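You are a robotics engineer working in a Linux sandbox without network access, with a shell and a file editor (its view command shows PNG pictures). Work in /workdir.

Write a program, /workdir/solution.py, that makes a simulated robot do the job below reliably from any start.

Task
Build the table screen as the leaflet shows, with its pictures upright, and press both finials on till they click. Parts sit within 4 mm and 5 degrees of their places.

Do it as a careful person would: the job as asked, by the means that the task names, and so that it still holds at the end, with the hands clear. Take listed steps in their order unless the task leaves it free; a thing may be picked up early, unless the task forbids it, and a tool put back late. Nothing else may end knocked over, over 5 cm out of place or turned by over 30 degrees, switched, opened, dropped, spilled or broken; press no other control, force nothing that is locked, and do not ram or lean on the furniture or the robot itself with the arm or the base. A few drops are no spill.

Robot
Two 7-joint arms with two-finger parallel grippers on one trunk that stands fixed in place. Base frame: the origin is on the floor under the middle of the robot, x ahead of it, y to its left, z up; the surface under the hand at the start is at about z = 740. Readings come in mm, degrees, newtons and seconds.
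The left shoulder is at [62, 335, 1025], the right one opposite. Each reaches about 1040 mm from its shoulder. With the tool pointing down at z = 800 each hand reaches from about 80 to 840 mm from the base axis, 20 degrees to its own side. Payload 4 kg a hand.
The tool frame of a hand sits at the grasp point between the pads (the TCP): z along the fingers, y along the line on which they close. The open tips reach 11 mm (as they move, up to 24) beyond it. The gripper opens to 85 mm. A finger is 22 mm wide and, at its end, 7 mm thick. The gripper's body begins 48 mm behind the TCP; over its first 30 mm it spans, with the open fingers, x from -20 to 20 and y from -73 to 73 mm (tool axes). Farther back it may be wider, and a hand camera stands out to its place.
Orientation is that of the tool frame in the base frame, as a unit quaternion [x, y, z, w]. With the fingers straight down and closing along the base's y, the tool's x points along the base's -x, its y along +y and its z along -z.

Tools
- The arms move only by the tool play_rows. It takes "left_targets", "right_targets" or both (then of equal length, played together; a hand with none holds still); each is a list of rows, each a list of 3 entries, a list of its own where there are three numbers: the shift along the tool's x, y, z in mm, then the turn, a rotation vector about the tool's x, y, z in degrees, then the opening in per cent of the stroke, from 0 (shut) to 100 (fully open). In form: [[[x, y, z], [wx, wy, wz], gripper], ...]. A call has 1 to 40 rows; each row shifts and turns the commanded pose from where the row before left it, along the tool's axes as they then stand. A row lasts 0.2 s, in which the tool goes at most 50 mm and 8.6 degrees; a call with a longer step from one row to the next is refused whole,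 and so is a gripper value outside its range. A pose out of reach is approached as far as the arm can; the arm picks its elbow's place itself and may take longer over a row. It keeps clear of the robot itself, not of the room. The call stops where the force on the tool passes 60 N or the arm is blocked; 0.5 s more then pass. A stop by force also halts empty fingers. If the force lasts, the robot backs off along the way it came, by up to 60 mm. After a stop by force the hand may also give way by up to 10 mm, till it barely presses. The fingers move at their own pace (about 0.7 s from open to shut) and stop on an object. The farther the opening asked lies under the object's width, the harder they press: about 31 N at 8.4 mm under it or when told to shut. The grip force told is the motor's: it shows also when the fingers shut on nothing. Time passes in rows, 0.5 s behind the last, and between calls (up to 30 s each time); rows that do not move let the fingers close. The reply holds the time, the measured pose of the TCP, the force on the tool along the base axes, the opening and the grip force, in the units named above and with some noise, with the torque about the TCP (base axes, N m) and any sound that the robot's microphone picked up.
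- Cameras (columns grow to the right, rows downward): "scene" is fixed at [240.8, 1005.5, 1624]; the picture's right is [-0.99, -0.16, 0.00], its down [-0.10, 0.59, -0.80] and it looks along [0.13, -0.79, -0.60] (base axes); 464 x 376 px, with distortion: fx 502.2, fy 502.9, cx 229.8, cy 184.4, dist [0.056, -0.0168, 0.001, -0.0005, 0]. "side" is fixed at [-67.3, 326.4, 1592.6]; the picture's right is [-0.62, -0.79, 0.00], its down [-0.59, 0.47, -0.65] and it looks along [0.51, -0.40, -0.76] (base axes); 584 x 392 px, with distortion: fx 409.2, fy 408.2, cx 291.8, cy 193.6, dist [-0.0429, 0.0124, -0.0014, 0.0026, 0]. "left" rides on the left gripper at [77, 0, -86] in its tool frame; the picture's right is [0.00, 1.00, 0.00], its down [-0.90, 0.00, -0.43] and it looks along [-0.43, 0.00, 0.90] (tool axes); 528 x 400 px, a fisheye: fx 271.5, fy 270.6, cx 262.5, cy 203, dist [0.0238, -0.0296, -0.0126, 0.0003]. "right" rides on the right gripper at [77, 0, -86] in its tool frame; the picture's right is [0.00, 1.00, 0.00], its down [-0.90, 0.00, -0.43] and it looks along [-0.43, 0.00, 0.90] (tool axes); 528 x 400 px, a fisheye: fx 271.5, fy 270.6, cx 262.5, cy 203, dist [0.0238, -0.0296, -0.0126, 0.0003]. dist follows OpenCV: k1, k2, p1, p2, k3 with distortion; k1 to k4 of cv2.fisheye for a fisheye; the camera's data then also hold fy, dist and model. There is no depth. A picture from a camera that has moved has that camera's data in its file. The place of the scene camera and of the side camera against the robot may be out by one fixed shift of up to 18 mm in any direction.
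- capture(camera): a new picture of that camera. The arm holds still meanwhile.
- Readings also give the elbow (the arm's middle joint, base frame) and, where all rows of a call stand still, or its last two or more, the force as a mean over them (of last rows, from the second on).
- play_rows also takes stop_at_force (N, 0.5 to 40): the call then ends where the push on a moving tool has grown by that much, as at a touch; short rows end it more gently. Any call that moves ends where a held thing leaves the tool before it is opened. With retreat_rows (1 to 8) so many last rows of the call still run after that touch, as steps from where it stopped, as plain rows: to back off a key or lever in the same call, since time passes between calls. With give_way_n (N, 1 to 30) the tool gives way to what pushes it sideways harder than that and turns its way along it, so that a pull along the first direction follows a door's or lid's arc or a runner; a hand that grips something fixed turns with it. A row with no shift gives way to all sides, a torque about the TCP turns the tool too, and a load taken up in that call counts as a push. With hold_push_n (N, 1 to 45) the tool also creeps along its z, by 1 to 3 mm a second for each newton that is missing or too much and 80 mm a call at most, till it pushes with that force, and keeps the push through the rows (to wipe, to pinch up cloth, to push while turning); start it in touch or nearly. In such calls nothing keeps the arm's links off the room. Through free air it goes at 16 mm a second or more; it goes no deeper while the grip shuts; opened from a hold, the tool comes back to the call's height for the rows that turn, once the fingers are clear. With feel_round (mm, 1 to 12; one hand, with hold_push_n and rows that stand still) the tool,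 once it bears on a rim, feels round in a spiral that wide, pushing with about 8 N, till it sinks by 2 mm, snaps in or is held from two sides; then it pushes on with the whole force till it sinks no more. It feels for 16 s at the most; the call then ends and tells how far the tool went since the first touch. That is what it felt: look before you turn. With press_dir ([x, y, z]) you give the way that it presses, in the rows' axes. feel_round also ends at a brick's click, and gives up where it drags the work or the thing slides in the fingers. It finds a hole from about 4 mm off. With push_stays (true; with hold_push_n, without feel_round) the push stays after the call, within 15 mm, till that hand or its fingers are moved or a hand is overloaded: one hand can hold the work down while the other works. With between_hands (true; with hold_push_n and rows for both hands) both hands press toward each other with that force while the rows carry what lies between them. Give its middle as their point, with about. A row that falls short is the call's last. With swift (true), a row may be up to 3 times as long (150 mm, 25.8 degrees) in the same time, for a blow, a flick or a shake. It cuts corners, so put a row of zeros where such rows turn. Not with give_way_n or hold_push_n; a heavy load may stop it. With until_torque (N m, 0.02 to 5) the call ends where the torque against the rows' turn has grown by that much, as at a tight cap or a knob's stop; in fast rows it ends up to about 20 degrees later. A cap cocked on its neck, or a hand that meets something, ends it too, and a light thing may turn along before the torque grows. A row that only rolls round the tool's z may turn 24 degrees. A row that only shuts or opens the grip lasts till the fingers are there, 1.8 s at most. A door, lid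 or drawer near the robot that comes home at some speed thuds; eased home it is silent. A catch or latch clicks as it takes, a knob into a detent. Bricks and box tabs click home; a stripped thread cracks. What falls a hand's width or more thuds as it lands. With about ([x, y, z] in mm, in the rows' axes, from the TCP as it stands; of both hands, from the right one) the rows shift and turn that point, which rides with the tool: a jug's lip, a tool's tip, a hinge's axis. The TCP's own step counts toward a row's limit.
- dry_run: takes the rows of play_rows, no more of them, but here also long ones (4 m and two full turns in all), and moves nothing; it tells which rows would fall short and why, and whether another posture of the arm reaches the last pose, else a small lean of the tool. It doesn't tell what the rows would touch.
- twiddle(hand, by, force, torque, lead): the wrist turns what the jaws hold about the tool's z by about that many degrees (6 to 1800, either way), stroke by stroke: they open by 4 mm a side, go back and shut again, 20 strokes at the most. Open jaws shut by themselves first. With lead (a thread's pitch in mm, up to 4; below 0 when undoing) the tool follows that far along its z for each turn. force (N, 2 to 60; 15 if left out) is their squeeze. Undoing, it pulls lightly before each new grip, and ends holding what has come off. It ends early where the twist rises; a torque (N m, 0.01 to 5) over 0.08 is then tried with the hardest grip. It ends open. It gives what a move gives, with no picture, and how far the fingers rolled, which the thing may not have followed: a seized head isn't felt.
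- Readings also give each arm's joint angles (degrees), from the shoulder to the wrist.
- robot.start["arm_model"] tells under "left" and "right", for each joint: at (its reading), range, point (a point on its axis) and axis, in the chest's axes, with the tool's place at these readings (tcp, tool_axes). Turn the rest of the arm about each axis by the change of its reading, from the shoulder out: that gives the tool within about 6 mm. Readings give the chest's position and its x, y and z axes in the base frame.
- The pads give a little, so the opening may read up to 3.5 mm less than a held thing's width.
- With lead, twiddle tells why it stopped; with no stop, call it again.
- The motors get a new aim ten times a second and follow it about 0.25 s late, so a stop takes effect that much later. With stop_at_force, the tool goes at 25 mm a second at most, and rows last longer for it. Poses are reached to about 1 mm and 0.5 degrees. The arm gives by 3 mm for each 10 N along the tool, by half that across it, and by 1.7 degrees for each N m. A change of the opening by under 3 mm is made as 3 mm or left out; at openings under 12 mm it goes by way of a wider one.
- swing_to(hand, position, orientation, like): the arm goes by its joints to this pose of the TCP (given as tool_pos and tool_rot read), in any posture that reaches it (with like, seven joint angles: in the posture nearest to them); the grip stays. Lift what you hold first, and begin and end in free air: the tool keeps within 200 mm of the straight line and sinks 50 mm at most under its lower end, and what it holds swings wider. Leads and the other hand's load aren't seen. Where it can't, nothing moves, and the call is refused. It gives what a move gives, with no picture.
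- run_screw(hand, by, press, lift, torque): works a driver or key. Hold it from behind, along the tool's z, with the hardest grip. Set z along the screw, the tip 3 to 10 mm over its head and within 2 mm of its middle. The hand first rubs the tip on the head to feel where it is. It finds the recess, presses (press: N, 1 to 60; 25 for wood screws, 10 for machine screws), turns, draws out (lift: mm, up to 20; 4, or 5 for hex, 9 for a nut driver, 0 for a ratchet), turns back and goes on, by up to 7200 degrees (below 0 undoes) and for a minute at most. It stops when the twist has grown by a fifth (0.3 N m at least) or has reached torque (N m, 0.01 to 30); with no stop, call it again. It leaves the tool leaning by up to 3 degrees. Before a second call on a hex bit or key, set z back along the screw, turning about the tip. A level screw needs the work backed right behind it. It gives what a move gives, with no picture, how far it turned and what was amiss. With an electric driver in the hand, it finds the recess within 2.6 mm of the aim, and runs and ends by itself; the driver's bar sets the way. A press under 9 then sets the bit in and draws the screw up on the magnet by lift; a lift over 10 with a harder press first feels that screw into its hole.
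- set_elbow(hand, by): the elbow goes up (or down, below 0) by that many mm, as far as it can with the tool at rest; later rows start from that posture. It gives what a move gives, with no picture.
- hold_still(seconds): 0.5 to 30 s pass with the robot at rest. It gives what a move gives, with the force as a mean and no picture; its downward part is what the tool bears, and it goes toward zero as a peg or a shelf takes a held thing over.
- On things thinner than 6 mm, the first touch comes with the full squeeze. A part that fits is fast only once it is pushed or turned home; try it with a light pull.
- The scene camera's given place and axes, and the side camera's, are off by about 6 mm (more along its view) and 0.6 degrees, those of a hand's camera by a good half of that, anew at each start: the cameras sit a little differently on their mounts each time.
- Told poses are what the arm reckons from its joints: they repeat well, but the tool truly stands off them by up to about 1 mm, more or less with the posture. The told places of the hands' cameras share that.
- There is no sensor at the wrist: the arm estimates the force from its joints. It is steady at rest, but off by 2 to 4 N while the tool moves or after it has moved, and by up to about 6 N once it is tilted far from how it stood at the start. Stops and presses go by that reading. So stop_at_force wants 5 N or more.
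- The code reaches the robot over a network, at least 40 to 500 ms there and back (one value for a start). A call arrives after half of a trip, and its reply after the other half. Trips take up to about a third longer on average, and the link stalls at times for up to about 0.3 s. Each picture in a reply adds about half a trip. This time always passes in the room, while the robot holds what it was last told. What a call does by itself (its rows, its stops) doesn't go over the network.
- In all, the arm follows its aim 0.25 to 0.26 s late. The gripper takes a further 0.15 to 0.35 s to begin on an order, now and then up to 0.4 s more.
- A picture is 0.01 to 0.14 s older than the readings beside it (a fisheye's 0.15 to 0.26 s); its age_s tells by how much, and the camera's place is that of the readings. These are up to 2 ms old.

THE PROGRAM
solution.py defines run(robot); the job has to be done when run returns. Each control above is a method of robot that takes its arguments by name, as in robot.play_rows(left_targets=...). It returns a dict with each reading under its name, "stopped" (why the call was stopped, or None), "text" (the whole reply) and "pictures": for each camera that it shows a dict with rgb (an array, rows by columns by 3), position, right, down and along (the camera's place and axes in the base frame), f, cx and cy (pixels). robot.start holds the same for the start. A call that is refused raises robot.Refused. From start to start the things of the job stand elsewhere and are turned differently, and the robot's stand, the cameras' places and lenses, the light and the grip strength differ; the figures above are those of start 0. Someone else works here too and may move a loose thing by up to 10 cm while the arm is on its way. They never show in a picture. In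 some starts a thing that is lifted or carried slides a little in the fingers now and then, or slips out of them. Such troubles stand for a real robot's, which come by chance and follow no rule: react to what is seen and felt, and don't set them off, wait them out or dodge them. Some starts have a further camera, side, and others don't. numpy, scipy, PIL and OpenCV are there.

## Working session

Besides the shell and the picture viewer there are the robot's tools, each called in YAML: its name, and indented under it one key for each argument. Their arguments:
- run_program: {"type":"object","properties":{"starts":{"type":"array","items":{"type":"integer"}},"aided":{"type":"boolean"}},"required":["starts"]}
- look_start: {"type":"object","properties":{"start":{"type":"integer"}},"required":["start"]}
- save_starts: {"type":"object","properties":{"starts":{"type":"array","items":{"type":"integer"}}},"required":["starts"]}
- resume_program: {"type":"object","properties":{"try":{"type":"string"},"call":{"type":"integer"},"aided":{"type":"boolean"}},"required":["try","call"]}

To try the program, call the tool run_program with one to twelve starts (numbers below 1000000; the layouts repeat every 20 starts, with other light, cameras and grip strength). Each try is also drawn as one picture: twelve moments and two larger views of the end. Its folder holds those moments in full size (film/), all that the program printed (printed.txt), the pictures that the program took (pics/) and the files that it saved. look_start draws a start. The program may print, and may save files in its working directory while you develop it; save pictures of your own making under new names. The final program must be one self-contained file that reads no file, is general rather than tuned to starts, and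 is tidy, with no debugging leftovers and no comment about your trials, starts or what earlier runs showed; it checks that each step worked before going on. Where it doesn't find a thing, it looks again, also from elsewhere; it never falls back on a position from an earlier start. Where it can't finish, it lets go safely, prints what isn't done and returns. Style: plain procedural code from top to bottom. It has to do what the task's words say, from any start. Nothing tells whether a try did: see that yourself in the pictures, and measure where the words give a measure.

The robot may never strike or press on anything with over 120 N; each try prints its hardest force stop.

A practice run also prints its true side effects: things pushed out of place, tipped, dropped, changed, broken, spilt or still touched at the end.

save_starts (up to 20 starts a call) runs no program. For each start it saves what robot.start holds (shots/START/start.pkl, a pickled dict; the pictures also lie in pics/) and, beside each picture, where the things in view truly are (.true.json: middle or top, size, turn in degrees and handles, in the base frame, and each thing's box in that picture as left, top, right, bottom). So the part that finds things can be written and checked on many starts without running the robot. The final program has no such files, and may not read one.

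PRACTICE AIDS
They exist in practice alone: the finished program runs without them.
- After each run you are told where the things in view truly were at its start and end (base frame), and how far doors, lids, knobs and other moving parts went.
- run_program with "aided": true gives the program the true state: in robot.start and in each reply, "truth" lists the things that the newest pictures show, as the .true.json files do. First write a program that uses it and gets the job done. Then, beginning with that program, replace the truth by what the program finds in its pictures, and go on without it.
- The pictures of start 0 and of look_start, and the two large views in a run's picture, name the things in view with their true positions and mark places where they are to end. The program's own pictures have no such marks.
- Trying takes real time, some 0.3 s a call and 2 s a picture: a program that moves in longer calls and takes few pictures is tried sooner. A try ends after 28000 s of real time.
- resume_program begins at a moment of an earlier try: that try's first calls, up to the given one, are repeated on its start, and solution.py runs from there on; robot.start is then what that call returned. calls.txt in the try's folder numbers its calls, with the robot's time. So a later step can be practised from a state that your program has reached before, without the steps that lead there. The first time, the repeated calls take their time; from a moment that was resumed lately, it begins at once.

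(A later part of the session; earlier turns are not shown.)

```bash
cd /workdir && cat src/c_motion.py src/d_finding.py
```

```text
# ---------------------------------------------------------------- the arms

DOWN = turn(y=180)
arms = {}
scene = []
sounds = []


class Trouble(Exception):
    """A step did not work out; it may be tried again."""


def tool_at(x, y, z, yaw=0.0, lean=0.0):
    """A tool that points down, turned by yaw, then leant towards its camera's side."""
    return shift(x, y, z) @ turn(z=yaw) @ turn(y=lean) @ DOWN


def wrist_at(tool):
    return tool[:3, 3] - 310 * tool[:3, 2]


def set_up_arms(start):
    chest = shift(*start["chest position"])
    chest[:3, :3] = np.array(start["chest axes"]).T
    for hand in HANDS:
        model = start["arm_model"][hand]
        tool = shift(*model["tcp"])
        tool[:3, :3] = np.array(model["tool_axes"]).T
        arms[hand] = {"zero": np.array(model["at"]), "range": np.array(model["range"]), "tool": chest @ tool,
                      "points": carry(chest, np.array(model["point"])),
                      "axes": unit(np.array(model["axis"]) @ chest[:3, :3].T),
                      "opening": 85.0, "held": None, "grip": None, "lens": np.eye(4), "bias": np.zeros(3)}
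    take_readings(start)
    for hand, arm in arms.items():
        arm["aim"] = arm["pose"]
        view = make_view(start["pictures"][hand], hand, arm["pose"], arm["width"])
        arm["fingers"] = inverse(view["told"]) @ arm["pose"]


def take_readings(reply):
    for hand, arm in arms.items():
        arm["pose"] = shift(*reply[hand + "_tool_pos"])
        arm["pose"][:3, :3] = Rotation.from_quat(reply[hand + "_tool_rot"]).as_matrix()
        arm["joints"] = np.array(reply[hand + "_joint angles"])
        arm["width"] = float(np.clip(reply[hand + "_gripper_width"], 0, 86))
        arm["force"] = np.array(reply[hand + "_ft_force"])
    return reply


def where(hand):
    """The pose of the hand as its camera sees the world."""
    return shift(*-arms[hand]["bias"]) @ arms[hand]["pose"]


def aimed(hand):
    return shift(*-arms[hand]["bias"]) @ arms[hand]["aim"]


def forward(hand, joints):
    """The tool's pose at these joint angles, and a point on and the direction of each joint's axis."""
    arm = arms[hand]
    rotation, offset, points, axes = np.eye(3), np.zeros(3), [], []
    for point, axis, angle in zip(arm["points"], arm["axes"], np.radians(joints - arm["zero"])):
        points.append(rotation @ point + offset)
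        axes.append(rotation @ axis)
        rotation = rotation @ cv2.Rodrigues(axis * angle)[0]
        offset = points[-1] - rotation @ point
    tool = shift(*offset)
    tool[:3, :3] = rotation
    return tool @ arm["tool"], np.array(points), np.array(axes)


def solve(hand, pose, joints):
    """Joint angles for a pose near the given ones, with the third joint as it is; None if there are none."""
    joints, free = np.array(joints, float), [0, 1, 3, 4, 5, 6]
    for _ in range(25):
        tool, points, axes = forward(hand, joints)
        spin = Rotation.from_matrix(pose[:3, :3] @ tool[:3, :3].T).as_rotvec()
        error = np.r_[wrist_at(pose) - wrist_at(tool), 100 * spin]
        if np.linalg.norm(error) < 0.5:
            return (joints + 180) % 360 - 180
        slopes = np.c_[np.cross(axes, wrist_at(tool) - points), 100 * axes][free].T
        change = np.degrees(np.linalg.solve(slopes.T @ slopes + 20 * np.eye(6), slopes.T @ error))
        joints[free] += change * min(1.0, 40 / abs(change).max())
    return None


def limbs(hand, joints):
    _, points, axes = forward(hand, joints)
    return [thing("upper arm", frame(points[1], points[3] - points[1], axes[3])),
            thing("forearm", frame(points[3], points[5] - points[3], axes[3]))]


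def comfortable(hand, joints, others, margin=7.0):
    """Clear of the joints' stops, of singular postures and of others, with the elbow high."""
    if joints is None:
        return False
    limits = arms[hand]["range"]
    if (joints < limits[:, 0] + margin).any() or (joints > limits[:, 1] - margin).any() or min(
            joints[3] - 10, abs(joints[5])) < margin:
        return False
    upper, fore = limbs(hand, joints)
    rise = upper["pose"][:3, 2]
    return rise[2] > 0.15 and rise[0] > -0.15 and min(clearance(upper, others), clearance(fore, others)) > 8 + margin


def postures(hand, poses, others):
    """Comfortable joint angles for the first of some poses from which the rest can be reached as well."""
    arm = arms[hand]
    wrist = wrist_at(poses[0]) - arm["points"][1]
    if not 245 < np.linalg.norm(wrist) < 725 or any(
            np.linalg.norm((wrist_at(pose) - arms[OTHER[hand]]["points"][1])[:2]) < 270 for pose in poses):
        return
    for swivel in (0, -25, 25, -50, 50, -75, 75):
        seed = np.array([heading(wrist) * arm["axes"][0, 2], 30, swivel, 90, 0, 60, 0])
        joints = solve(hand, poses[0], seed)
        if joints is None:
            continue
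        flipped = (joints + [0, 0, 0, 0, 180, -2 * joints[5], 180] + 180) % 360 - 180
        for choice in sorted((joints, flipped), key=lambda angles: abs(angles[4])):
            if abs(choice[4]) < 135 and comfortable(hand, choice, others) and all(
                    comfortable(hand, later, others) and abs(later - choice).max() < 70
                    for later in (solve(hand, pose, choice) for pose in poses[1:])):
                yield choice


def strain(hand, poses, others):
    """How awkward it is for the arm to go through these poses; infinite if it cannot."""
    joints = next(postures(hand, poses, others), None)
    crossing = max(0, -SIDE[hand] * wrist_at(poses[0])[1] - 100)
    return np.inf if joints is None else abs(joints[2]) / 25 + max(0, abs(joints[4]) - 80) / 8 + crossing / 60


def reachable(hand, poses, others):
    return strain(hand, poses, others) < np.inf


def hand_at(pose, width):
    return {"kind": "hand", "shape": hand_shape(round(width)), "pose": pose}


def things_about(*without):
    return [item for item in scene if not among(item, without)]


def arm_parts(hand):
    return limbs(hand, arms[hand]["joints"]) + [hand_at(where(hand), arms[hand]["width"])]


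def obstacles(hand):
    """What this hand may run into: the things about, and the other arm with its load."""
    return things_about(arms[hand]["held"]) + arm_parts(OTHER[hand])


def clearance(item, others):
    """The least distance between an item and others; the other hand and the leaflet count as nearer."""
    least, middle = 45.0, middle_of(item)
    for other in others:
        if np.linalg.norm(middle_of(other) - middle) < other["shape"]["radius"] + item["shape"]["radius"] + least:
            caution = 10 if other["kind"] in ("hand", "leaflet") else 0
            least = distance_between(other, item, least + caution) - caution
    return least


def clearance_along(hand, poses, others):
    """The least distance of the hand, with its load, from others at any of these poses."""
    arm, least = arms[hand], 60.0
    for pose in poses:
        least = min(least, clearance(hand_at(pose, arm["width"]), others))
        if arm["held"]:
            least = min(least, clearance(dict(arm["held"], pose=pose @ arm["grip"]), others))
        if least < -5:
            break
    return least


def line(first, second, count):
    """Poses from after the first one up to the second."""
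    step = step_between(first, second)
    return [first @ nudge(step * (i + 1) / count) for i in range(count)]


def after_move(hand, reply):
    arm = arms[hand]
    take_readings(reply)
    sounds.extend(line for line in reply["text"].splitlines() if line.startswith("heard"))
    distance, angle = gap(arm["aim"], arm["pose"])
    if reply["stopped"] or distance > 4 or angle > 2:
        arm["aim"] = arm["pose"]
    item = arm["held"]
    if item:
        item["pose"] = where(hand) @ arm["grip"]
        if arm["width"] < 1.5:
            arm["held"], scene[:] = None, things_about(item)
            raise Trouble(f"the {item['kind']} slipped out of the {hand} hand")
    return reply


def clicked():
    return any("snap" in sound or "click" in sound for sound in sounds[-1:])


def move(robot, hand, goal, pace=30.0, **options):
    """Goes straight to a pose, by at most pace mm a row. Gives the last reply.

    The robot keeps one decimal of each row, so every row makes up for what the ones before have lost."""
    arm, start = arms[hand], arms[hand]["aim"]
    goal = shift(*arm["bias"]) @ goal
    distance, angle = gap(start, goal)
    poses = line(start, goal, int(max(distance / pace, angle / 6)) + 1)
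    for first in range(0, len(poses), 40):
        rows = []
        for pose in poses[first:first + 40]:
            step = step_between(arm["aim"], pose).round(1)
            arm["aim"] = arm["aim"] @ nudge(step)
            rows.append([step[:3].tolist(), step[3:].tolist(), min(100.0, arm["opening"] / 0.85)])
        reply = after_move(hand, robot.play_rows(**{hand + "_targets": rows}, **options))
        if reply["stopped"]:
            if "row's line" in reply["stopped"]:
                arm["aim"] = min(line(start, goal, 200), key=lambda pose: gap(pose, arm["pose"])[0])
            break
    return reply


def go(robot, hand, goal, pace=30.0, **options):
    """A straight move that has to arrive."""
    if max(gap(aimed(hand), goal)) < 0.05:
        return
    reply = move(robot, hand, goal, pace, **options)
    if not reply["stopped"] and 3 < gap(where(hand), goal)[0] < 30:
        reply = move(robot, hand, goal, 3, **options)
    if gap(where(hand), goal)[0] > 5:
        raise Trouble(f"the {hand} hand did not arrive: {reply['stopped'] or 'out of reach'}")


def set_opening(robot, hand, opening):
    arms[hand]["opening"] = opening
    row = [[0, 0, 0], [0, 0, 0], min(100.0, opening / 0.85)]
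    return after_move(hand, robot.play_rows(**{hand + "_targets": [row]}))


def joint_path(first, second):
    return np.linspace(first, second, int(abs(second - first).max() / 5) + 3)


def swing(robot, hand, first, second, goal):
    """Goes by the joints, in two halves if the tool would stray far from the straight line."""
    arm, steps = arms[hand], joint_path(first, second)
    points = np.array([forward(hand, joints)[0][:3, 3] for joints in steps])
    straight = np.linspace(points[0], points[-1], 20)
    if np.linalg.norm(points[:, None] - straight, axis=2).min(1).max() > 150 or points[:, 2].min() < straight[:, 2].min() - 30:
        halfway = (first + second) / 2
        swing(robot, hand, first, halfway, forward(hand, halfway)[0])
        swing(robot, hand, halfway, second, goal)
        return
    goal = shift(*arm["bias"]) @ goal
    reply = robot.swing_to(hand=hand, position=goal[:3, 3].tolist(), like=second.tolist(),
                           orientation=Rotation.from_matrix(goal[:3, :3]).as_quat().tolist())
    arm["aim"] = goal
    after_move(hand, reply)
    if gap(arm["pose"], goal)[0] > 8:
        raise Trouble(f"the {hand} arm's swing ended early: {reply['stopped']}")


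def swing_is_clear(hand, first, second, others):
    steps = joint_path(first, second)[1:-1]
    steps = steps[np.argsort(np.arange(len(steps)) % 5, kind="stable")]
    sags = (0, -15) if arms[hand]["held"] else (0,)
    return all(clearance_along(hand, [shift(z=sag) @ forward(hand, joints)[0] for sag in sags], others) > 18
               and all(clearance(limb, others) > 8 for limb in limbs(hand, joints)) for joints in steps)


def slide(hand, joints, first, second, others, margin):
    """The joint angles after a straight move between two poses, or None if the way is not free."""
    poses, limits = line(first, second, int(gap(first, second)[0] / 25) + 1), arms[hand]["range"]
    for pose in poses:
        before, joints = joints, solve(hand, pose, joints)
        if joints is None or abs(joints - before).max() > 40 or (joints < limits[:, 0] + 2).any() or (
                joints > limits[:, 1] - 2).any():
            return None
    return joints if clearance_along(hand, poses, others) >= margin else None


def climb(hand, pose, joints, heights, others, margin):
    """The pose and the joint angles at each height; they stay as they are where the way up ends."""
    free = True
    for height in heights:
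        higher = shift(z=height - pose[2, 3]) @ pose
        if free and height > pose[2, 3]:
            angles = slide(hand, joints, pose, higher, others, margin)
            free = angles is not None
            pose, joints = (higher, angles) if free else (pose, joints)
        yield pose, joints


def ways_to(hand, goal, then):
    """Clear ways to a pose, one for each final posture that suits the poses to follow: back along the
    fingers if need be, up no higher than needed, a swing, down."""
    arm, others = arms[hand], obstacles(hand)
    margins = [min(15, clearance_along(hand, [pose], others) - 2) for pose in (aimed(hand), goal)]
    if margins[1] < 0 or clearance_along(hand, [goal, *(() if arms[OTHER[hand]]["held"] else then)], arm_parts(OTHER[hand])) < 15:
        return
    ends = sorted(postures(hand, [goal, *then], others),
                  key=lambda joints: abs(joints - arm["joints"]).sum() + 1.5 * abs(joints[2]) + abs(joints[4]))[:4]
    for back, end in product((0, 60, 120), ends):
        start = aimed(hand) @ shift(z=-back)
        joints = slide(hand, arm["joints"], aimed(hand), start, others, margins[0]) if back else arm["joints"]
        heights = np.arange(min(start[2, 3], goal[2, 3]), 1250, 35) if joints is not None else []
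        for (top, first), (above, second) in zip(climb(hand, start, joints, heights, others, margins[0]),
                                                 climb(hand, goal, end, heights, others, margins[1])):
            if comfortable(hand, second, others, 3) and swing_is_clear(hand, first, second, others):
                yield start, top, first, second, above
                break


def is_close_by(hand, goal, then):
    """Whether a short straight move leads to a pose, in a posture that suits the poses to follow."""
    distance, angle = gap(aimed(hand), goal)
    others = obstacles(hand)
    joints = slide(hand, arms[hand]["joints"], aimed(hand), goal, others, 12) if distance < 80 and angle < 30 else None
    return joints is not None and all(comfortable(hand, solve(hand, pose, joints), others) for pose in (goal, *then))


def travel(robot, hand, goal, then=()):
    """Goes to a pose if there is a clear way. Tells whether it went."""
    if is_close_by(hand, goal, then):
        go(robot, hand, goal, 15)
        return True
    for refusals in range(3):
        way = next(islice(ways_to(hand, goal, then), refusals, None), None)
        if way is None:
            break
        start, top, first, second, above = way
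        go(robot, hand, start)
        go(robot, hand, top)
        try:
            swing(robot, hand, first, second, above)
        except robot.Refused:
            continue
        go(robot, hand, goal)
        return True
    return False


def park(robot, hand, wanted=()):
    """Takes the hand up to its own side, away from the poses that the other one wants."""
< truncated lines 348-418 >
...nimum(-0.8 * yellow - 0.2, 2.5 - 1.5 * abs(red))
    level = {WOOD: red - 0.9, BRASS: (yellow - 0.7 * red - 1.7) / 1.5, FELT: np.minimum(grey, -1.2 * bright - 0.3),
             PAPER: np.minimum(grey, bright + 2), ENAMEL: np.maximum(-red - 0.9, -yellow - 3.5)}[stuff]
    return np.clip(level, 0, 1).astype(np.float32)


def find_wall(view):
    """The wall begins where the table's colour ends on the right."""
    ys = np.arange(-900, -380, 4)
    pixels = project(view, grid(np.arange(400, 600, 10), ys, TABLE))
    seen = in_picture(view, pixels).all(1)
    ys, yellow = ys[seen], np.median(sample(view["looks"], pixels)[seen, :, 2], axis=1)
    rise = yellow[6:] - yellow[:-6]
    return thing("wall", shift(0, ys[rise.argmax() + 3 if rise.max() > 0.6 else 0], TABLE))


def unhidden(view, items):
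    """The pixels in which neither the gripper nor one of the items shows."""
    rows, columns = view["rgb"].shape[:2]
    pixels = grid(np.arange(1.5, columns, 4), np.arange(1.5, rows, 4), 0)[..., :2]
    owner = cast(view["pose"][:3, 3], to_rays(view, pixels.reshape(-1, 2)), items + [view["gripper"]])[2]
    free = cv2.erode((owner < 0).reshape(pixels.shape[:2]).astype(np.float32), np.ones((2, 2)))
    return cv2.resize(free, (columns, rows))


def top_view(kind, rest, cell):
    """Points over and around a resting thing, with weights: above zero where its main stuff should show."""
    form = SHAPES[kind]
    pose = shift(*-carry(rest, form["middle"])[:2], -carry(rest, form["corners"])[:, 2].min()) @ rest
    span = np.arange(-form["radius"] - 4 * cell, form["radius"] + 4 * cell, cell / 2)
    points, eye = grid(span, span, 0), 1e5 * UP
    distance, stuff, _ = (a.reshape(points.shape[:2]) for a in cast(eye, unit(points.reshape(-1, 3) - eye), [thing(kind, pose)]))
    inside = np.isin(stuff, [ENAMEL, BRASS] if kind.endswith("panel") else [MAIN_STUFF.get(kind, WOOD), DARK])
    away, nearest = distance_transform_edt(~inside, return_indices=True)
    points[..., 2] = (eye[2] - distance)[tuple(nearest)]
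    inside &= points[..., 2] < 110
    around = (away > 1) & (away < 6) & (points[..., 2] < 110)
    return pose, points[inside | around], (inside / inside.sum() - 0.7 * around / around.sum())[inside | around]


def search(kind, views, area, count):
    """The poses in which a resting thing of this kind would best explain colours that nothing known explains."""
    cell = np.clip(SHAPES[kind]["radius"] / 28, 2, 10)
    xs, ys = (np.arange(*limits, cell) for limits in (BACK_OF_TABLE if kind == "leaflet" else area))
    known = [item for item in scene if item["kind"] not in ("table", *(RACKS if kind not in RACKS else ()))]
    images = [(view, likeness(view, MAIN_STUFF.get(kind, WOOD)), unhidden(view, known)) for view in views]

    @lru_cache(maxsize=None)
    def evidence(level):
        points, total, weight = grid(xs, ys, TABLE + BOARD / 2 + level * 2.5 * cell), 0.0, 0.1
        for view, like, free in images:
            pixels = project(view, points)
            trust = sample(free, pixels) * in_picture(view, pixels) * (
                400 / np.linalg.norm(points - view["pose"][:3, 3], axis=-1)) ** 2
            total, weight = total + trust * sample(like, pixels), weight + trust
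        return (total / weight).astype(np.float32)

    peaks = []
    for rest in RESTS.get(kind, [turn()]):
        pose, points, weights = top_view(kind, rest, cell)
        levels, half = np.round(points[:, 2] / (2.5 * cell)), int(np.linalg.norm(points[:, :2], axis=1).max() / cell) + 1
        for yaw in range(0, 360, 20 if kind == "finial" else 5):
            columns, rows = (np.round(carry(turn(z=yaw), points)[:, :2] / cell).astype(int) + half).T
            score = 0.0
            for level in np.unique(levels):
                kernel = np.zeros((2 * half + 1,) * 2, np.float32)
                np.add.at(kernel, (rows, columns), weights * (levels == level))
                score = score + cv2.filter2D(evidence(level), -1, kernel, borderType=cv2.BORDER_CONSTANT)
            row, column = np.unravel_index(score.argmax(), score.shape)
            peaks.append((score.max(), shift(xs[column], ys[row], TABLE) @ turn(z=yaw) @ pose))
    peaks.sort(key=lambda peak: -peak[0])
    chosen = []
    for score, pose in peaks:
        item = thing(kind, pose)
        if score > max(0.15, 0.6 * peaks[0][0]) and len(chosen) < count and all(
                np.any(np.array(gap(likest(item, other), other)) > (30, 25)) for other in chosen):
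            chosen.append(pose)
    return [laid_down(kind, pose) for pose in chosen]


def laid_down(kind, pose):
    """A pose on the table, or on a board if the thing's middle is over one."""
    middle = np.r_[carry(pose, SHAPES[kind]["middle"])[:2], TABLE + 1]
    on_board = kind in RESTS and any(distance_to(item, middle) < 0 for item in scene if item["kind"] in RACKS)
    return shift(z=BOARD * on_board) @ pose


def looseness(item, may_tilt=True):
    """A pivot in the item's middle and how far the item may be from its supposed pose."""
    if not may_tilt:
        return shift(*middle_of(item)), ON_TABLE
    pivot = item["pose"] @ shift(*item["shape"]["middle"])
    return pivot, np.array([3, 3, 3, 8, 8, 0] if item["kind"] == "finial" else [4, 4, 4, 3, 6, 6.0])


def nearest_views(views, point, count=5):
    seeing = [view for view in views if in_picture(view, project(view, point))]
    return sorted(seeing, key=lambda view: np.linalg.norm(view["pose"][:3, 3] - point))[:count]


def best_match(kind, views, guesses, riders=()):
    """Fits a thing, with the parts that ride on it, from each guess. Gives the best, or None if it is poor.

    A part is taken to have tilted or risen from its guess only if that fits clearly better."""
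    best, best_share = None, MATCH if kind in RESTS or kind == "base" else 0.25
    for pose, may_tilt in product(guesses, (False, True) if kind in RESTS and len(views) > 1 else (False,)):
        item = thing(kind, pose)
        items = [item] + [thing(part, pose @ seat) for part, seat in riders]
        near = nearest_views(views, middle_of(item))
        if near:
            shares = fit(near, items, scene, [(items, *looseness(item, may_tilt))])
            item["share"] = (shares[0] + np.mean(shares[1:] or shares)) / 2 - 0.07 * may_tilt
            if kind == "finial" and abs(item["pose"][2, 2]) < 0.95:
                item["pose"] = frame(item["pose"][:3, 3], item["pose"][:3, 2], np.cross(UP, item["pose"][:3, 2]))
            if kind == "middle rail" and abs(item["pose"][2, 2]) < 0.7:
                item["share"] -= 0.08
            if item["share"] > best_share and not any(
                    distance_to(other, middle_of(item)) < 0 for other in scene if other["kind"] in RESTS):
                best, best_share = item, item["share"]
    return best


def best_of(views, item, guesses, freedom):
    """Fits a part from each guess and leaves it at the best; poses near the first guess are favoured.
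    Gives the share met."""
    results, middle = [], shift(*item["shape"]["middle"])
    for pose in guesses:
        item["pose"] = pose
        share = fit(views, [item], scene + [view["gripper"] for view in views], [([item], *freedom)], ((8, 5, 3), (3, 2)))[0]
        distance, angle = gap(guesses[0] @ middle, item["pose"] @ middle)
        results.append((share - min(0.1, 0.004 * distance) - min(0.18, 0.01 * angle), share, item["pose"]))
    _, share, item["pose"] = max(results, key=lambda result: result[0])
    return share


def fingertips(views):
    return [{"shape": fingertip_shape(view["width"]), "pose": view["gripper"]["pose"], "view": view} for view in views]


def find_fingertips(views):
    """A first idea of how a camera sits on its hand: the shift at which the dark fingertips stand out best."""
    view, arm = views[0], arms[views[0]["hand"]]
    edges = outline(view, fingertips(views)[0], [])
    brightness = np.max([one["looks"][..., 0] for one in views], axis=0)
    shifts = np.array(list(product(range(-14, 15), range(-14, 15), range(-20, 21, 2))), float)
    first, second = (sample(brightness, to_pixels(view, carry(arm["fingers"], edges["points"] + side * edges["sideways"])
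                                                  - shifts[:, None])) for side in (-0.7, 0.7))
    arm["lens"] = shift(*shifts[np.clip((second - first) * edges["change"][:, 0], -3, 3).sum(1).argmax()])
    arm["fingers"] = inverse(arm["lens"]) @ arm["fingers"]
    for view in views:
        corrected(view)


def calibrate(views):
    """Finds how each camera truly sits on its hand, from the fingertips and from things seen from several sides."""
    marks, tips = [item for item in scene if item["kind"] in ("base", *RACKS)], fingertips(views)
    freedoms = [([item], None, ON_TABLE + [0, 0, 1, 0, 0, 0]) for item in marks]
    freedoms += [([view], None, [0.4, 0.4, 0.4, 0.04, 0.04, 0.04]) for view in views]
    for hand in HANDS:
        freedoms += [([view for view in views if view["hand"] == hand], None, [4, 4, 4, 0.5, 0.5, 0.5])]
        freedoms += [([tip for tip in tips if tip["view"]["hand"] == hand], None, [0.2, 0.2, 0.2, 0, 0, 0])]
    freedoms += [([tip], None, [0.2, 0.2, 0.2, 0, 0, 0]) for tip in tips]
    fit(views, marks + tips, scene, freedoms, ((14, 9, 6, 4), (4, 3, 2), (2, 2)))
    for hand, arm in arms.items():
        own = [tip for tip in tips if tip["view"]["hand"] == hand]
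        arm["lens"] = nudge(np.mean([step_between(tip["view"]["told"], tip["view"]["pose"]) for tip in own], axis=0))
        arm["fingers"] = nudge(np.mean([step_between(tip["view"]["pose"], tip["pose"]) for tip in own], axis=0))
    for view in views:
        corrected(view)
    for item in marks:
        item["pose"][2, 3] = TABLE


def of_kind(kind):
    return [item for item in scene if item["kind"] == kind]


def the_base():
    return of_kind("base")[0]


def holder():
    return next((hand for hand in HANDS if arms[hand]["held"]), None)


def seated():
    return [item for item in scene if "seat" in item]


def set_base(pose):
    """Stands the base level on the table, with its parts in their seats."""
    the_base()["pose"] = shift(*pose[:2, 3], TABLE) @ turn(z=heading(pose[:3, 0]))
    for part in seated():
        part["pose"] = the_base()["pose"] @ part["seat"]


def find_base(views, area):
    """Finds the base anew, with the parts that are on it. Tells whether it could."""
    old, parts = the_base(), seated()
    before = scene[:]
    scene[:] = things_about(old, *parts)
    guesses = [likest(thing("base", pose), old["pose"]) for pose in search("base", views, area, 2)]
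    found = best_match("base", views, [old["pose"]] + guesses + [pose @ turn(z=180) for pose in guesses if parts],
                       [(part["kind"], part["seat"]) for part in parts])
    scene[:] = before
    if found:
        set_base(found["pose"])
    return found is not None


def sits_in(views, item, seat):
    """Whether the pictures show this part home in its seat; if so it counts as seated from now on."""
    place = the_base()["pose"] @ seat
    share = best_of(views, item, [shift(z=up) @ place for up in range(0, 50, 7)], (place, [0.2, 0.2, 3, 0.05, 1.5, 0.1]))
    step, least = step_between(place, item["pose"]), SURE_MATCH if item["kind"] in ("middle rail", "plum panel") else MATCH
    if share < least or not -6 < step[2] < 3 or np.linalg.norm(step[:2]) > 3 or np.linalg.norm(step[3:5]) > 4:
        return False
    item["seat"], item["pose"] = seat, place
    return True


def find_loose(kind, views, guesses, count):
    """Adds up to so many loose parts of a kind to the scene: first where they are supposed to be, then anywhere."""
    for pose in guesses:
        item = best_match(kind, views, [pose]) if count else None
        if item and item["share"] > SURE_MATCH:
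            scene.append(item)
            count -= 1
    for _ in range(count):
        item = best_match(kind, views, guesses + search(kind, views, WHOLE_TABLE, 5))
        if item:
            scene.append(item)


def survey(robot, lean=0):
    """Looks the table over with the free hands and finds all things anew; with a part in hand, the base alone."""
    wall, views = of_kind("wall")[0], []
    for hand in HANDS:
        if where(hand)[2, 3] < 1030 or arms[hand]["held"]:
            park(robot, hand)
    unseen = thing("unseen things", shift(z=TABLE))
    scene.append(unseen)
    try:
        for hand, side in SIDE.items():
            if arms[hand]["held"]:
                continue
            set_opening(robot, hand, 85.0)
            for x, y, yaw in ((470, 130, 0), (470, 430, 0), (520, 110, 180), (520, 420, 180)):
                y = max(side * y, wall["pose"][1, 3] + 170)
                poses = [tool_at(x + lean, y, 1060, yaw + side * (lean + extra)) for extra in (0, 25, 50)]
                reach(robot, hand, next((pose for pose in poses if reachable(hand, [pose], scene)), poses[0]))
                views += look(robot, hand)
    finally:
        scene[:] = things_about(unseen)
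    if holder() is None:
        recognise(views)
    elif not find_base(views, WHOLE_TABLE):
        raise Trouble("the base is not to be seen")


def recognise(views):
    old = scene[:]
    first_time = not of_kind("base")
    scene[:] = [item for item in old if item["kind"] in ("table", "wall", "mast", "base") or "seat" in item]
    if first_time:
        for hand in HANDS:
            find_fingertips([view for view in views if view["hand"] == hand])
        scene.extend(thing("base", pose) for pose in search("base", views, WHOLE_TABLE, 1))
        calibrate(views)
    if not of_kind("base") or not find_base(views, WHOLE_TABLE):
        scene[:] = old
        raise Trouble("the base is not to be seen")
    slots = []
    for kind in ("leaflet", *RACKS):
        riders = [rider for rider in RACKS.get(kind, ()) if any(
            item["kind"] == rider[0] and "seat" not in item for item in old) or first_time]
        guesses = [item["pose"] for item in old if item["kind"] == kind] + search(kind, views, WHOLE_TABLE, 5)
        item = best_match(kind, views, guesses, riders)
        if item:
            scene.append(item)
            slots += [(part, item["pose"] @ slot) for part, slot in riders]
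    if first_time:
        calibrate(views)
    else:
        kind, seat = SEATS[len(seated())]
        item = thing(kind, the_base()["pose"] @ seat)
        if (kind != "finial" or clicked()) and sits_in(nearest_views(views, middle_of(item)), item, seat):
            scene.append(item)
    slots += [(item["kind"], item["pose"]) for item in old if item["kind"] in RESTS and "seat" not in item]
    slots += [(kind, the_base()["pose"] @ seat) for kind, seat in SEATS[len(seated()):][:not first_time]]
    for kind in ("post", "plum panel", "narrow panel", "brace", "top rail", "middle rail", "finial"):
        count = sum(part == kind for part, _ in SEATS) - len(of_kind(kind))
        find_loose(kind, views, [pose for part, pose in slots if part == kind], count)
```

```bash
cd /workdir && sed -n 345,388p src/c_motion.py; sed -n 1,32p src/d_finding.py; cat src/e_grasping.py
```

```text
def park(robot, hand, wanted=()):
    """Takes the hand up to its own side, away from the poses that the other one wants."""
    for x, y, z in ((430, 480, 1100), (400, 350, 1100), (300, 380, 1050), (330, 620, 1100), (520, 330, 1180), (500, 200, 1180)):
        for yaw in (100, 180, 0):
            pose = tool_at(x, SIDE[hand] * y, z, SIDE[hand] * yaw)
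            if clearance_along(hand, [pose], [hand_at(one, 85) for one in wanted]) > 40 and (
                    max(gap(aimed(hand), pose)) < 3 or travel(robot, hand, pose)):
                return
    raise Trouble(f"the {hand} hand has no clear way out")


def reach(robot, hand, goal, then=()):
    """Travels to a pose; if need be the other hand makes way, and this one goes by way of its own side."""
    if travel(robot, hand, goal, then):
        return
    park(robot, OTHER[hand], [goal, *then])
    if travel(robot, hand, goal, then):
        return
    park(robot, hand)
    if not travel(robot, hand, goal, then):
        raise Trouble(f"the {hand} hand has no clear way")


def look(robot, *hands):
    """A view from each of these hands, once the arms are at rest."""
    reply = robot.hold_still(seconds=0.5)
    for hand in HANDS:
        after_move(hand, reply)
    views = []
    for hand in hands:
        arm = arms[hand]
        view = make_view(robot.capture(camera=hand)["pictures"][hand], hand, arm["pose"], arm["width"])
        view["reading"] = arm["pose"]
        views.append(corrected(view))
        arm["bias"] = arm["pose"][:3, 3] - view["gripper"]["pose"][:3, 3]
    return views


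def corrected(view):
    view["pose"] = view["told"] @ arms[view["hand"]]["lens"]
    view["gripper"]["pose"] = view["pose"] @ arms[view["hand"]]["fingers"]
    return view



# ---------------------------------------------------------------- finding things

MAIN_STUFF = {"post board": FELT, "panel board": FELT, "leaflet": PAPER, "finial": BRASS,
              "narrow panel": ENAMEL, "plum panel": ENAMEL}
WHOLE_TABLE = (190, 900), (-720, 720)
BACK_OF_TABLE = (480, 1100), (-600, 600)
ON_TABLE = np.array([8, 8, 0, 0, 0, 5.0])
MATCH = 0.38
SURE_MATCH = 0.52


def grid(xs, ys, height):
    x, y = np.meshgrid(xs, ys)
    return np.dstack([x, y, np.full(x.shape, float(height))])


def learn_table_looks(view):
    pixels = project(view, grid(np.arange(350, 650, 8), np.arange(-450, 550, 8), TABLE))
    looks = sample(view["looks"], pixels)[in_picture(view, pixels) & (pixels[..., 1] < 235)]
    low, high = np.percentile(looks[:, 2], [55, 90])
    arms[view["hand"]]["table looks"] = np.median(looks[(looks[:, 2] > low) & (looks[:, 2] < high)], axis=0)


def likeness(view, stuff):
    """For each pixel, from 0 to 1, how much it looks like this stuff."""
    _, red, yellow = (view["looks"] - arms[view["hand"]]["table looks"]).transpose(2, 0, 1)
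    bright = view["looks"][..., 0] - np.percentile(view["looks"][:235, :, 0], 60)
    grey = np.minimum(-0.8 * yellow - 0.2, 2.5 - 1.5 * abs(red))
    level = {WOOD: red - 0.9, BRASS: (yellow - 0.7 * red - 1.7) / 1.5, FELT: np.minimum(grey, -1.2 * bright - 0.3),
             PAPER: np.minimum(grey, bright + 2), ENAMEL: np.maximum(-red - 0.9, -yellow - 3.5)}[stuff]


# ---------------------------------------------------------------- taking hold

X, Y, Z = np.eye(3)
LEANS = (0, 8, -8, 16, -16, 30, -30)
WIDE_LEANS = (0, 15, -15, 30, -30)
# Places to hold each part: a point in it, the line on which the fingers close, the ways they may come from,
# the width there, how far the fingertips pass the point, and how the hand may lean about the closing line.
HOLDS = {
    "brace": [((-6, 0, 36), Y, [-Z], 10, (12,), LEANS + (60, -60, 90)), ((-3, 0, 32), X, [Y, -Y], 30, (3,), (0,))],
    "post": [((0, 0, 146), line, [-Z], 20, (14,), LEANS) for line in (X, Y)]
    + [((0, 0, z), line, [way, -way], 20, (7, 4), WIDE_LEANS) for z in (100, 60) for line, way in ((X, Y), (Y, X))],
    "narrow panel": [((0, 0, 30), Y, [-Z], 6, (6, 1), LEANS)] + [((x, 0, 20), Z, [Y, -Y], 40, (1.5,), (0,)) for x in (45, -45)],
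    "middle rail": [((x, 0, 7), Y, [-Z], 16.5, (4.5, 2.5), LEANS) for x in (0, 15, -15, 35, -35, 55, -55)]
    + [((x, 0, 7), Z, [Y, -Y], 14, (6,), (0,)) for x in (48, -48)],
    "plum panel": [((x, 0, 90), Y, [-Z], 6, (14,), LEANS) for x in (0, 45, -45)],
    "top rail": [((x, 0, 6), Y, [-Z], 22, (3.5, 1.5), LEANS) for x in (0, 25, -25, 55, -55)]
    + [((x, 0, 6), Z, [Y, -Y], 12, (7, 3), WIDE_LEANS[:3]) for x in (64, -64, 85, -85)],
    "finial": [((0, 0, z), Y, [X], 18, (7, 5), WIDE_LEANS) for z in (18, 15.5)] + [((0, 0, 12), Y, [-Z], 18, (9,), (0,))],
}
STAND_OFF = 65.0
failed_holds = []


@lru_cache(maxsize=None)
def grasps(kind):
    """All the ways to hold a part, the best first: the tool's pose in the part, and the width held."""
    found = []
    for rank, (point, closing, ways, width, bites, leans) in enumerate(HOLDS[kind]):
        for way, lean, bite, side in product(ways, leans, bites, SIDES):
            along = carry(turn(*closing * lean), way)
            pose = frame(point + along * (bite - tip_reach(width)), along, side * closing)
            if clearance(hand_at(pose, width + 12), [thing(kind, np.eye(4))]) > 2:
                cost = 3 * rank + (leans.index(lean) + 1) // 2 + bites.index(bite) + 0.5 * (pose[2, 0] < -0.5)
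                found.append({"cost": cost, "pose": pose, "width": width, "point": np.array(point, float), "rough": False})
    return sorted(found, key=lambda grasp: grasp["cost"])


def pinches(item):
    """Rough holds from above, the best first. They only serve to lift a part out of a tight spot."""
    found, others, half = [], things_about(item), item["shape"]["half"]
    points, lengthwise = carry(item["pose"], item["shape"]["points"]), heading(item["pose"][:3, half.argmax()])
    for yaw, aside, lean in product(range(0, 180, 15), (0, 0.25, -0.25, 0.5, -0.5), (0, 10, -10)):
        tool = tool_at(*middle_of(item), lengthwise + yaw, lean) @ shift(aside * half.max())
        between = carry(inverse(tool), points)
        between = between[abs(between[:, 0]) < 11]
        if not len(between):
            continue
        first, second = (between[side * between[:, 1] > (side * between[:, 1]).max() - 0.7].mean(0) for side in SIDES)
        width, slant = np.ptp(between[:, 1]), np.linalg.norm(unit(second - first)[::2])
        for bite in (7, 5, 3) if width < 70 and slant < 0.4 and max(abs(first[0]), abs(second[0])) < 9.5 else ():
            pose = tool @ shift(0, (first[1] + second[1]) / 2, max(first[2], second[2]) + bite - tip_reach(width))
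            room = clearance(hand_at(pose, width + 8), others)
            if room > 0.8 and clearance(hand_at(pose, width + 8), [item]) > 2:
                cost = 10 * slant + 8 * abs(aside) + abs(lean) / 10 - bite - 2 * min(room, 4)
                found += [{"cost": cost, "pose": inverse(item["pose"]) @ pose @ same, "width": width,
                           "point": item["shape"]["middle"], "rough": True} for same in HALF_TURNS]
    return sorted(found, key=lambda grasp: grasp["cost"])


def present_grasp(hand):
    return {"pose": inverse(arms[hand]["grip"]), "width": arms[hand]["width"], "rough": False}


def grasp_pose(item, grasp):
    """The tool's pose for a grasp of a part as it lies, with the fingers closing on a level line."""
    pose = item["pose"] @ grasp["pose"]
    point, closing = carry(item["pose"], grasp["point"]), pose[:3, 1]
    if abs(closing[2]) > 0.4:
        return pose
    levelling = turn(*np.degrees(np.cross(closing, unit(closing * [1, 1, 0]))))
    return shift(*point) @ levelling @ shift(*-point) @ pose


def way_in(pose):
    return [pose @ shift(z=-back) for back in (0, 12, 25, 45, STAND_OFF)]


def room_to_take(hand, item, grasp):
    """The opening with which the hand can get at a part in this way and how awkward that is, or None."""
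    pose, others = grasp_pose(item, grasp), things_about(item)
    if pose[2, 2] > -0.5 or clearance(hand_at(pose, grasp["width"]), others) < 0.8:
        return None
    failures = sum(np.all(np.array(gap(pose @ same, one)) < (3, 10)) for one in failed_holds for same in HALF_TURNS)
    for spare in (16, 10, 6):
        if all(clearance(hand_at(one, grasp["width"] + spare), others) > 1.2 for one in way_in(pose)):
            effort = strain(hand, [way_in(pose)[-1], pose, shift(z=STAND_OFF) @ pose], others)
            return (grasp["width"] + spare, effort + (16 - spare) / 4 + 6 * failures) if effort < np.inf else None
    return None


def hands_for(item):
    return HANDS if middle_of(item)[1] > 0 else HANDS[::-1]


def around(item, margin):
    return [(value - margin, value + margin) for value in middle_of(item)[:2]]


def turned_about_middle(item, rotation):
    """The change of pose that turns a part about its own middle."""
    middle = item["shape"]["middle"]
    return shift(*middle) @ rotation @ shift(*-middle)


def variants(item, pose):
    """A finial may also lie the other way round, or lean on an edge."""
    if item["kind"] != "finial" or pose[2, 2] > 0.9:
        return [pose]
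    level = frame(pose[:3, 3], pose[:3, 2], UP)
    return [pose] + [level @ turned_about_middle(item, turn(x=angle)) for angle in (180, 32, -32, 148, -148)]


def find_again(item, views, guesses, least):
    """Fits a loose part anew. Tells how far it is from where it was supposed to be; infinite if it is not found."""
    supposed = item["pose"]
    scene[:] = things_about(item)
    found = best_match(item["kind"], views, guesses())
    scene.append(item)
    if not found or found["share"] < least:
        return np.inf, np.inf
    item["pose"] = found["pose"] if item["kind"] == "finial" else likest(found, supposed)
    return gap(*(pose @ shift(*item["shape"]["middle"]) for pose in (supposed, item["pose"])))


def look_closely(robot, hand, item):
    return find_again(item, look(robot, hand), lambda: [item["pose"]], MATCH)


def viewpoints(item):
    """Hands with three poses each from which they see a loose part close below them."""
    middle, others = middle_of(item), things_about(item)
    for height, hand, yaw in product((75, 120, 190, 280), hands_for(item), (0, 45, -45, 90, -90, 135, -135, 180)):
        above = tool_at(*middle + height * UP, yaw)
        poses = [above, above @ shift(-77, 65), above @ shift(-77, -65)]
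        eyes = [(pose @ inverse(arms[hand]["fingers"]))[:3, 3] for pose in poses]
        if (clearance_along(hand, poses + line(*poses[1:], 3), others) > 20 and strain(hand, poses, others) < 4 and all(
                cast(eye, unit(middle - eye)[None], others)[0][0] > np.linalg.norm(middle - eye) - 10 for eye in eyes)):
            yield hand, poses


def look_around(robot, item):
    """Finds a loose part anew from three sides, with no trust in how it was thought to lie."""
    def guesses():
        poses = search(item["kind"], views, around(item, 130), 5)
        return [item["pose"]] + [one for pose in poses[:1] for one in variants(item, pose)] + poses[1:]

    hand, poses = next(viewpoints(item), (None, None))
    if hand is None:
        return
    reach(robot, hand, poses[0], poses[1:])
    views = []
    for pose in poses:
        go(robot, hand, pose)
        views += look(robot, hand)
    if find_again(item, views, guesses, MATCH)[0] == np.inf:
        raise Trouble(f"the {item['kind']} is no longer where it was")


def let_go(robot, hand, opening=None, rise=0):
    """Opens a little, rises if asked to, and draws back along the fingers."""
    arm = arms[hand]
    arm["held"] = None
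    set_opening(robot, hand, opening or min(85.0, arm["width"] + 12))
    go(robot, hand, shift(z=rise) @ aimed(hand), 4)
    move(robot, hand, aimed(hand) @ shift(z=-STAND_OFF), 8, stop_at_force=10)


def close_on(robot, hand, item, grasp, pose):
    """Goes in, shuts the fingers and checks the width that they hold."""
    arm, opening = arms[hand], arms[hand]["opening"]
    try:
        go(robot, hand, pose @ shift(z=-20), 8, stop_at_force=10)
        go(robot, hand, pose, 3, stop_at_force=8)
        set_opening(robot, hand, 0)
        if not (4 if grasp["rough"] else grasp["width"] - 3.5) < arm["width"] < grasp["width"] + 2.5:
            raise Trouble(f"the {hand} hand holds {arm['width']:.0f} mm, which is not the {item['kind']}")
    except Trouble:
        failed_holds.append(pose)
        let_go(robot, hand, opening)
        raise
    arm["held"], arm["grip"], arm["first grip"] = item, inverse(grasp["pose"]), inverse(grasp["pose"])


def in_rack(item):
    return any(kind == item["kind"] and gap(item["pose"], board["pose"] @ slot)[0] < 10 and item["pose"][2, 2] > 0.99
               for board in scene for kind, slot in RACKS.get(board["kind"], ()))


def pick_up(robot, item, choose):
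    """Takes a part with the hand and the grasp that choose() gives, chosen anew if it lies otherwise than thought."""
    kind = item["kind"]
    unsure = not in_rack(item)
    for _ in range(5):
        if unsure:
            look_around(robot, item)
        hand, grasp, opening = choose()
        pose = grasp_pose(item, grasp)
        set_opening(robot, hand, opening)
        reach(robot, hand, way_in(pose)[-1], [pose, shift(z=STAND_OFF) @ pose])
        racked = in_rack(item)
        distance, angle = look_closely(robot, hand, item)
        unsure = distance > 8 or angle > 15
        if unsure and racked:
            raise Trouble(f"the {kind} is no longer where it was")
        room = not unsure and room_to_take(hand, item, grasp)
        if room:
            pose = grasp_pose(item, grasp)
            if room[0] < opening:
                set_opening(robot, hand, room[0])
            go(robot, hand, pose @ shift(z=10 - STAND_OFF), 10)
            close_on(robot, hand, item, grasp, pose)
            if move(robot, hand, shift(z=55) @ pose, 5, stop_at_force=20)["stopped"]:
                move(robot, hand, pose, 2, stop_at_force=6)
                let_go(robot, hand, opening)
                raise Trouble(f"the {kind} did not come up with the hand")
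            return hand, grasp
    raise Trouble(f"the {kind} could not be made out")


def places_to_lay(hand):
    """Poses, the nearest first, in which the hand, pointing down, rests its part on a level spot with room around."""
    arm, others = arms[hand], things_about(arms[hand]["held"])
    spots = grid(np.arange(400, 660, 40), np.arange(-480, 500, 40), TABLE).reshape(-1, 3)
    for spot in spots[np.argsort(np.linalg.norm(spots - where(hand)[:3, 3], axis=1))]:
        for yaw in (0, 90, 180, -90):
            tool = tool_at(*spot, heading(-where(hand)[:3, 0]) + yaw)
            corners = carry(tool @ arm["grip"], arm["held"]["shape"]["points"][::4])
            ground = (corners[:, None] + grid((-30, 0, 30), (-30, 0, 30), 0).reshape(-1, 3)).reshape(-1, 3)
            ground[:, 2], eye = TABLE, spot + 1e5 * UP
            heights = eye[2] - cast(eye, unit(ground - eye), others)[0]
            pose = shift(z=heights.max() + 0.3 - corners[:, 2].min()) @ tool
            if np.ptp(heights) < 1 and heights.max() < TABLE + BOARD + 1 and clearance(
                    hand_at(pose, arm["width"] + 12), others) > 0.5 and reachable(hand, way_in(pose)[::-4], others):
                yield pose


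def lay_down(robot, hand, suits):
    """Lays the held part down, if possible at a place that suits."""
    item, grip = arms[hand]["held"], arms[hand]["grip"]
    held_at = item["pose"]
    places = list(islice(places_to_lay(hand), 40))
    if not places:
        raise Trouble(f"there is no room to lay the {item['kind']} down")
    for pose in places + places[:1]:
        item["pose"] = pose @ grip
        if suits():
            break
    item["pose"] = held_at
    reach(robot, hand, shift(z=45) @ pose, [pose])
    move(robot, hand, pose, 3, stop_at_force=8)
    let_go(robot, hand)
```

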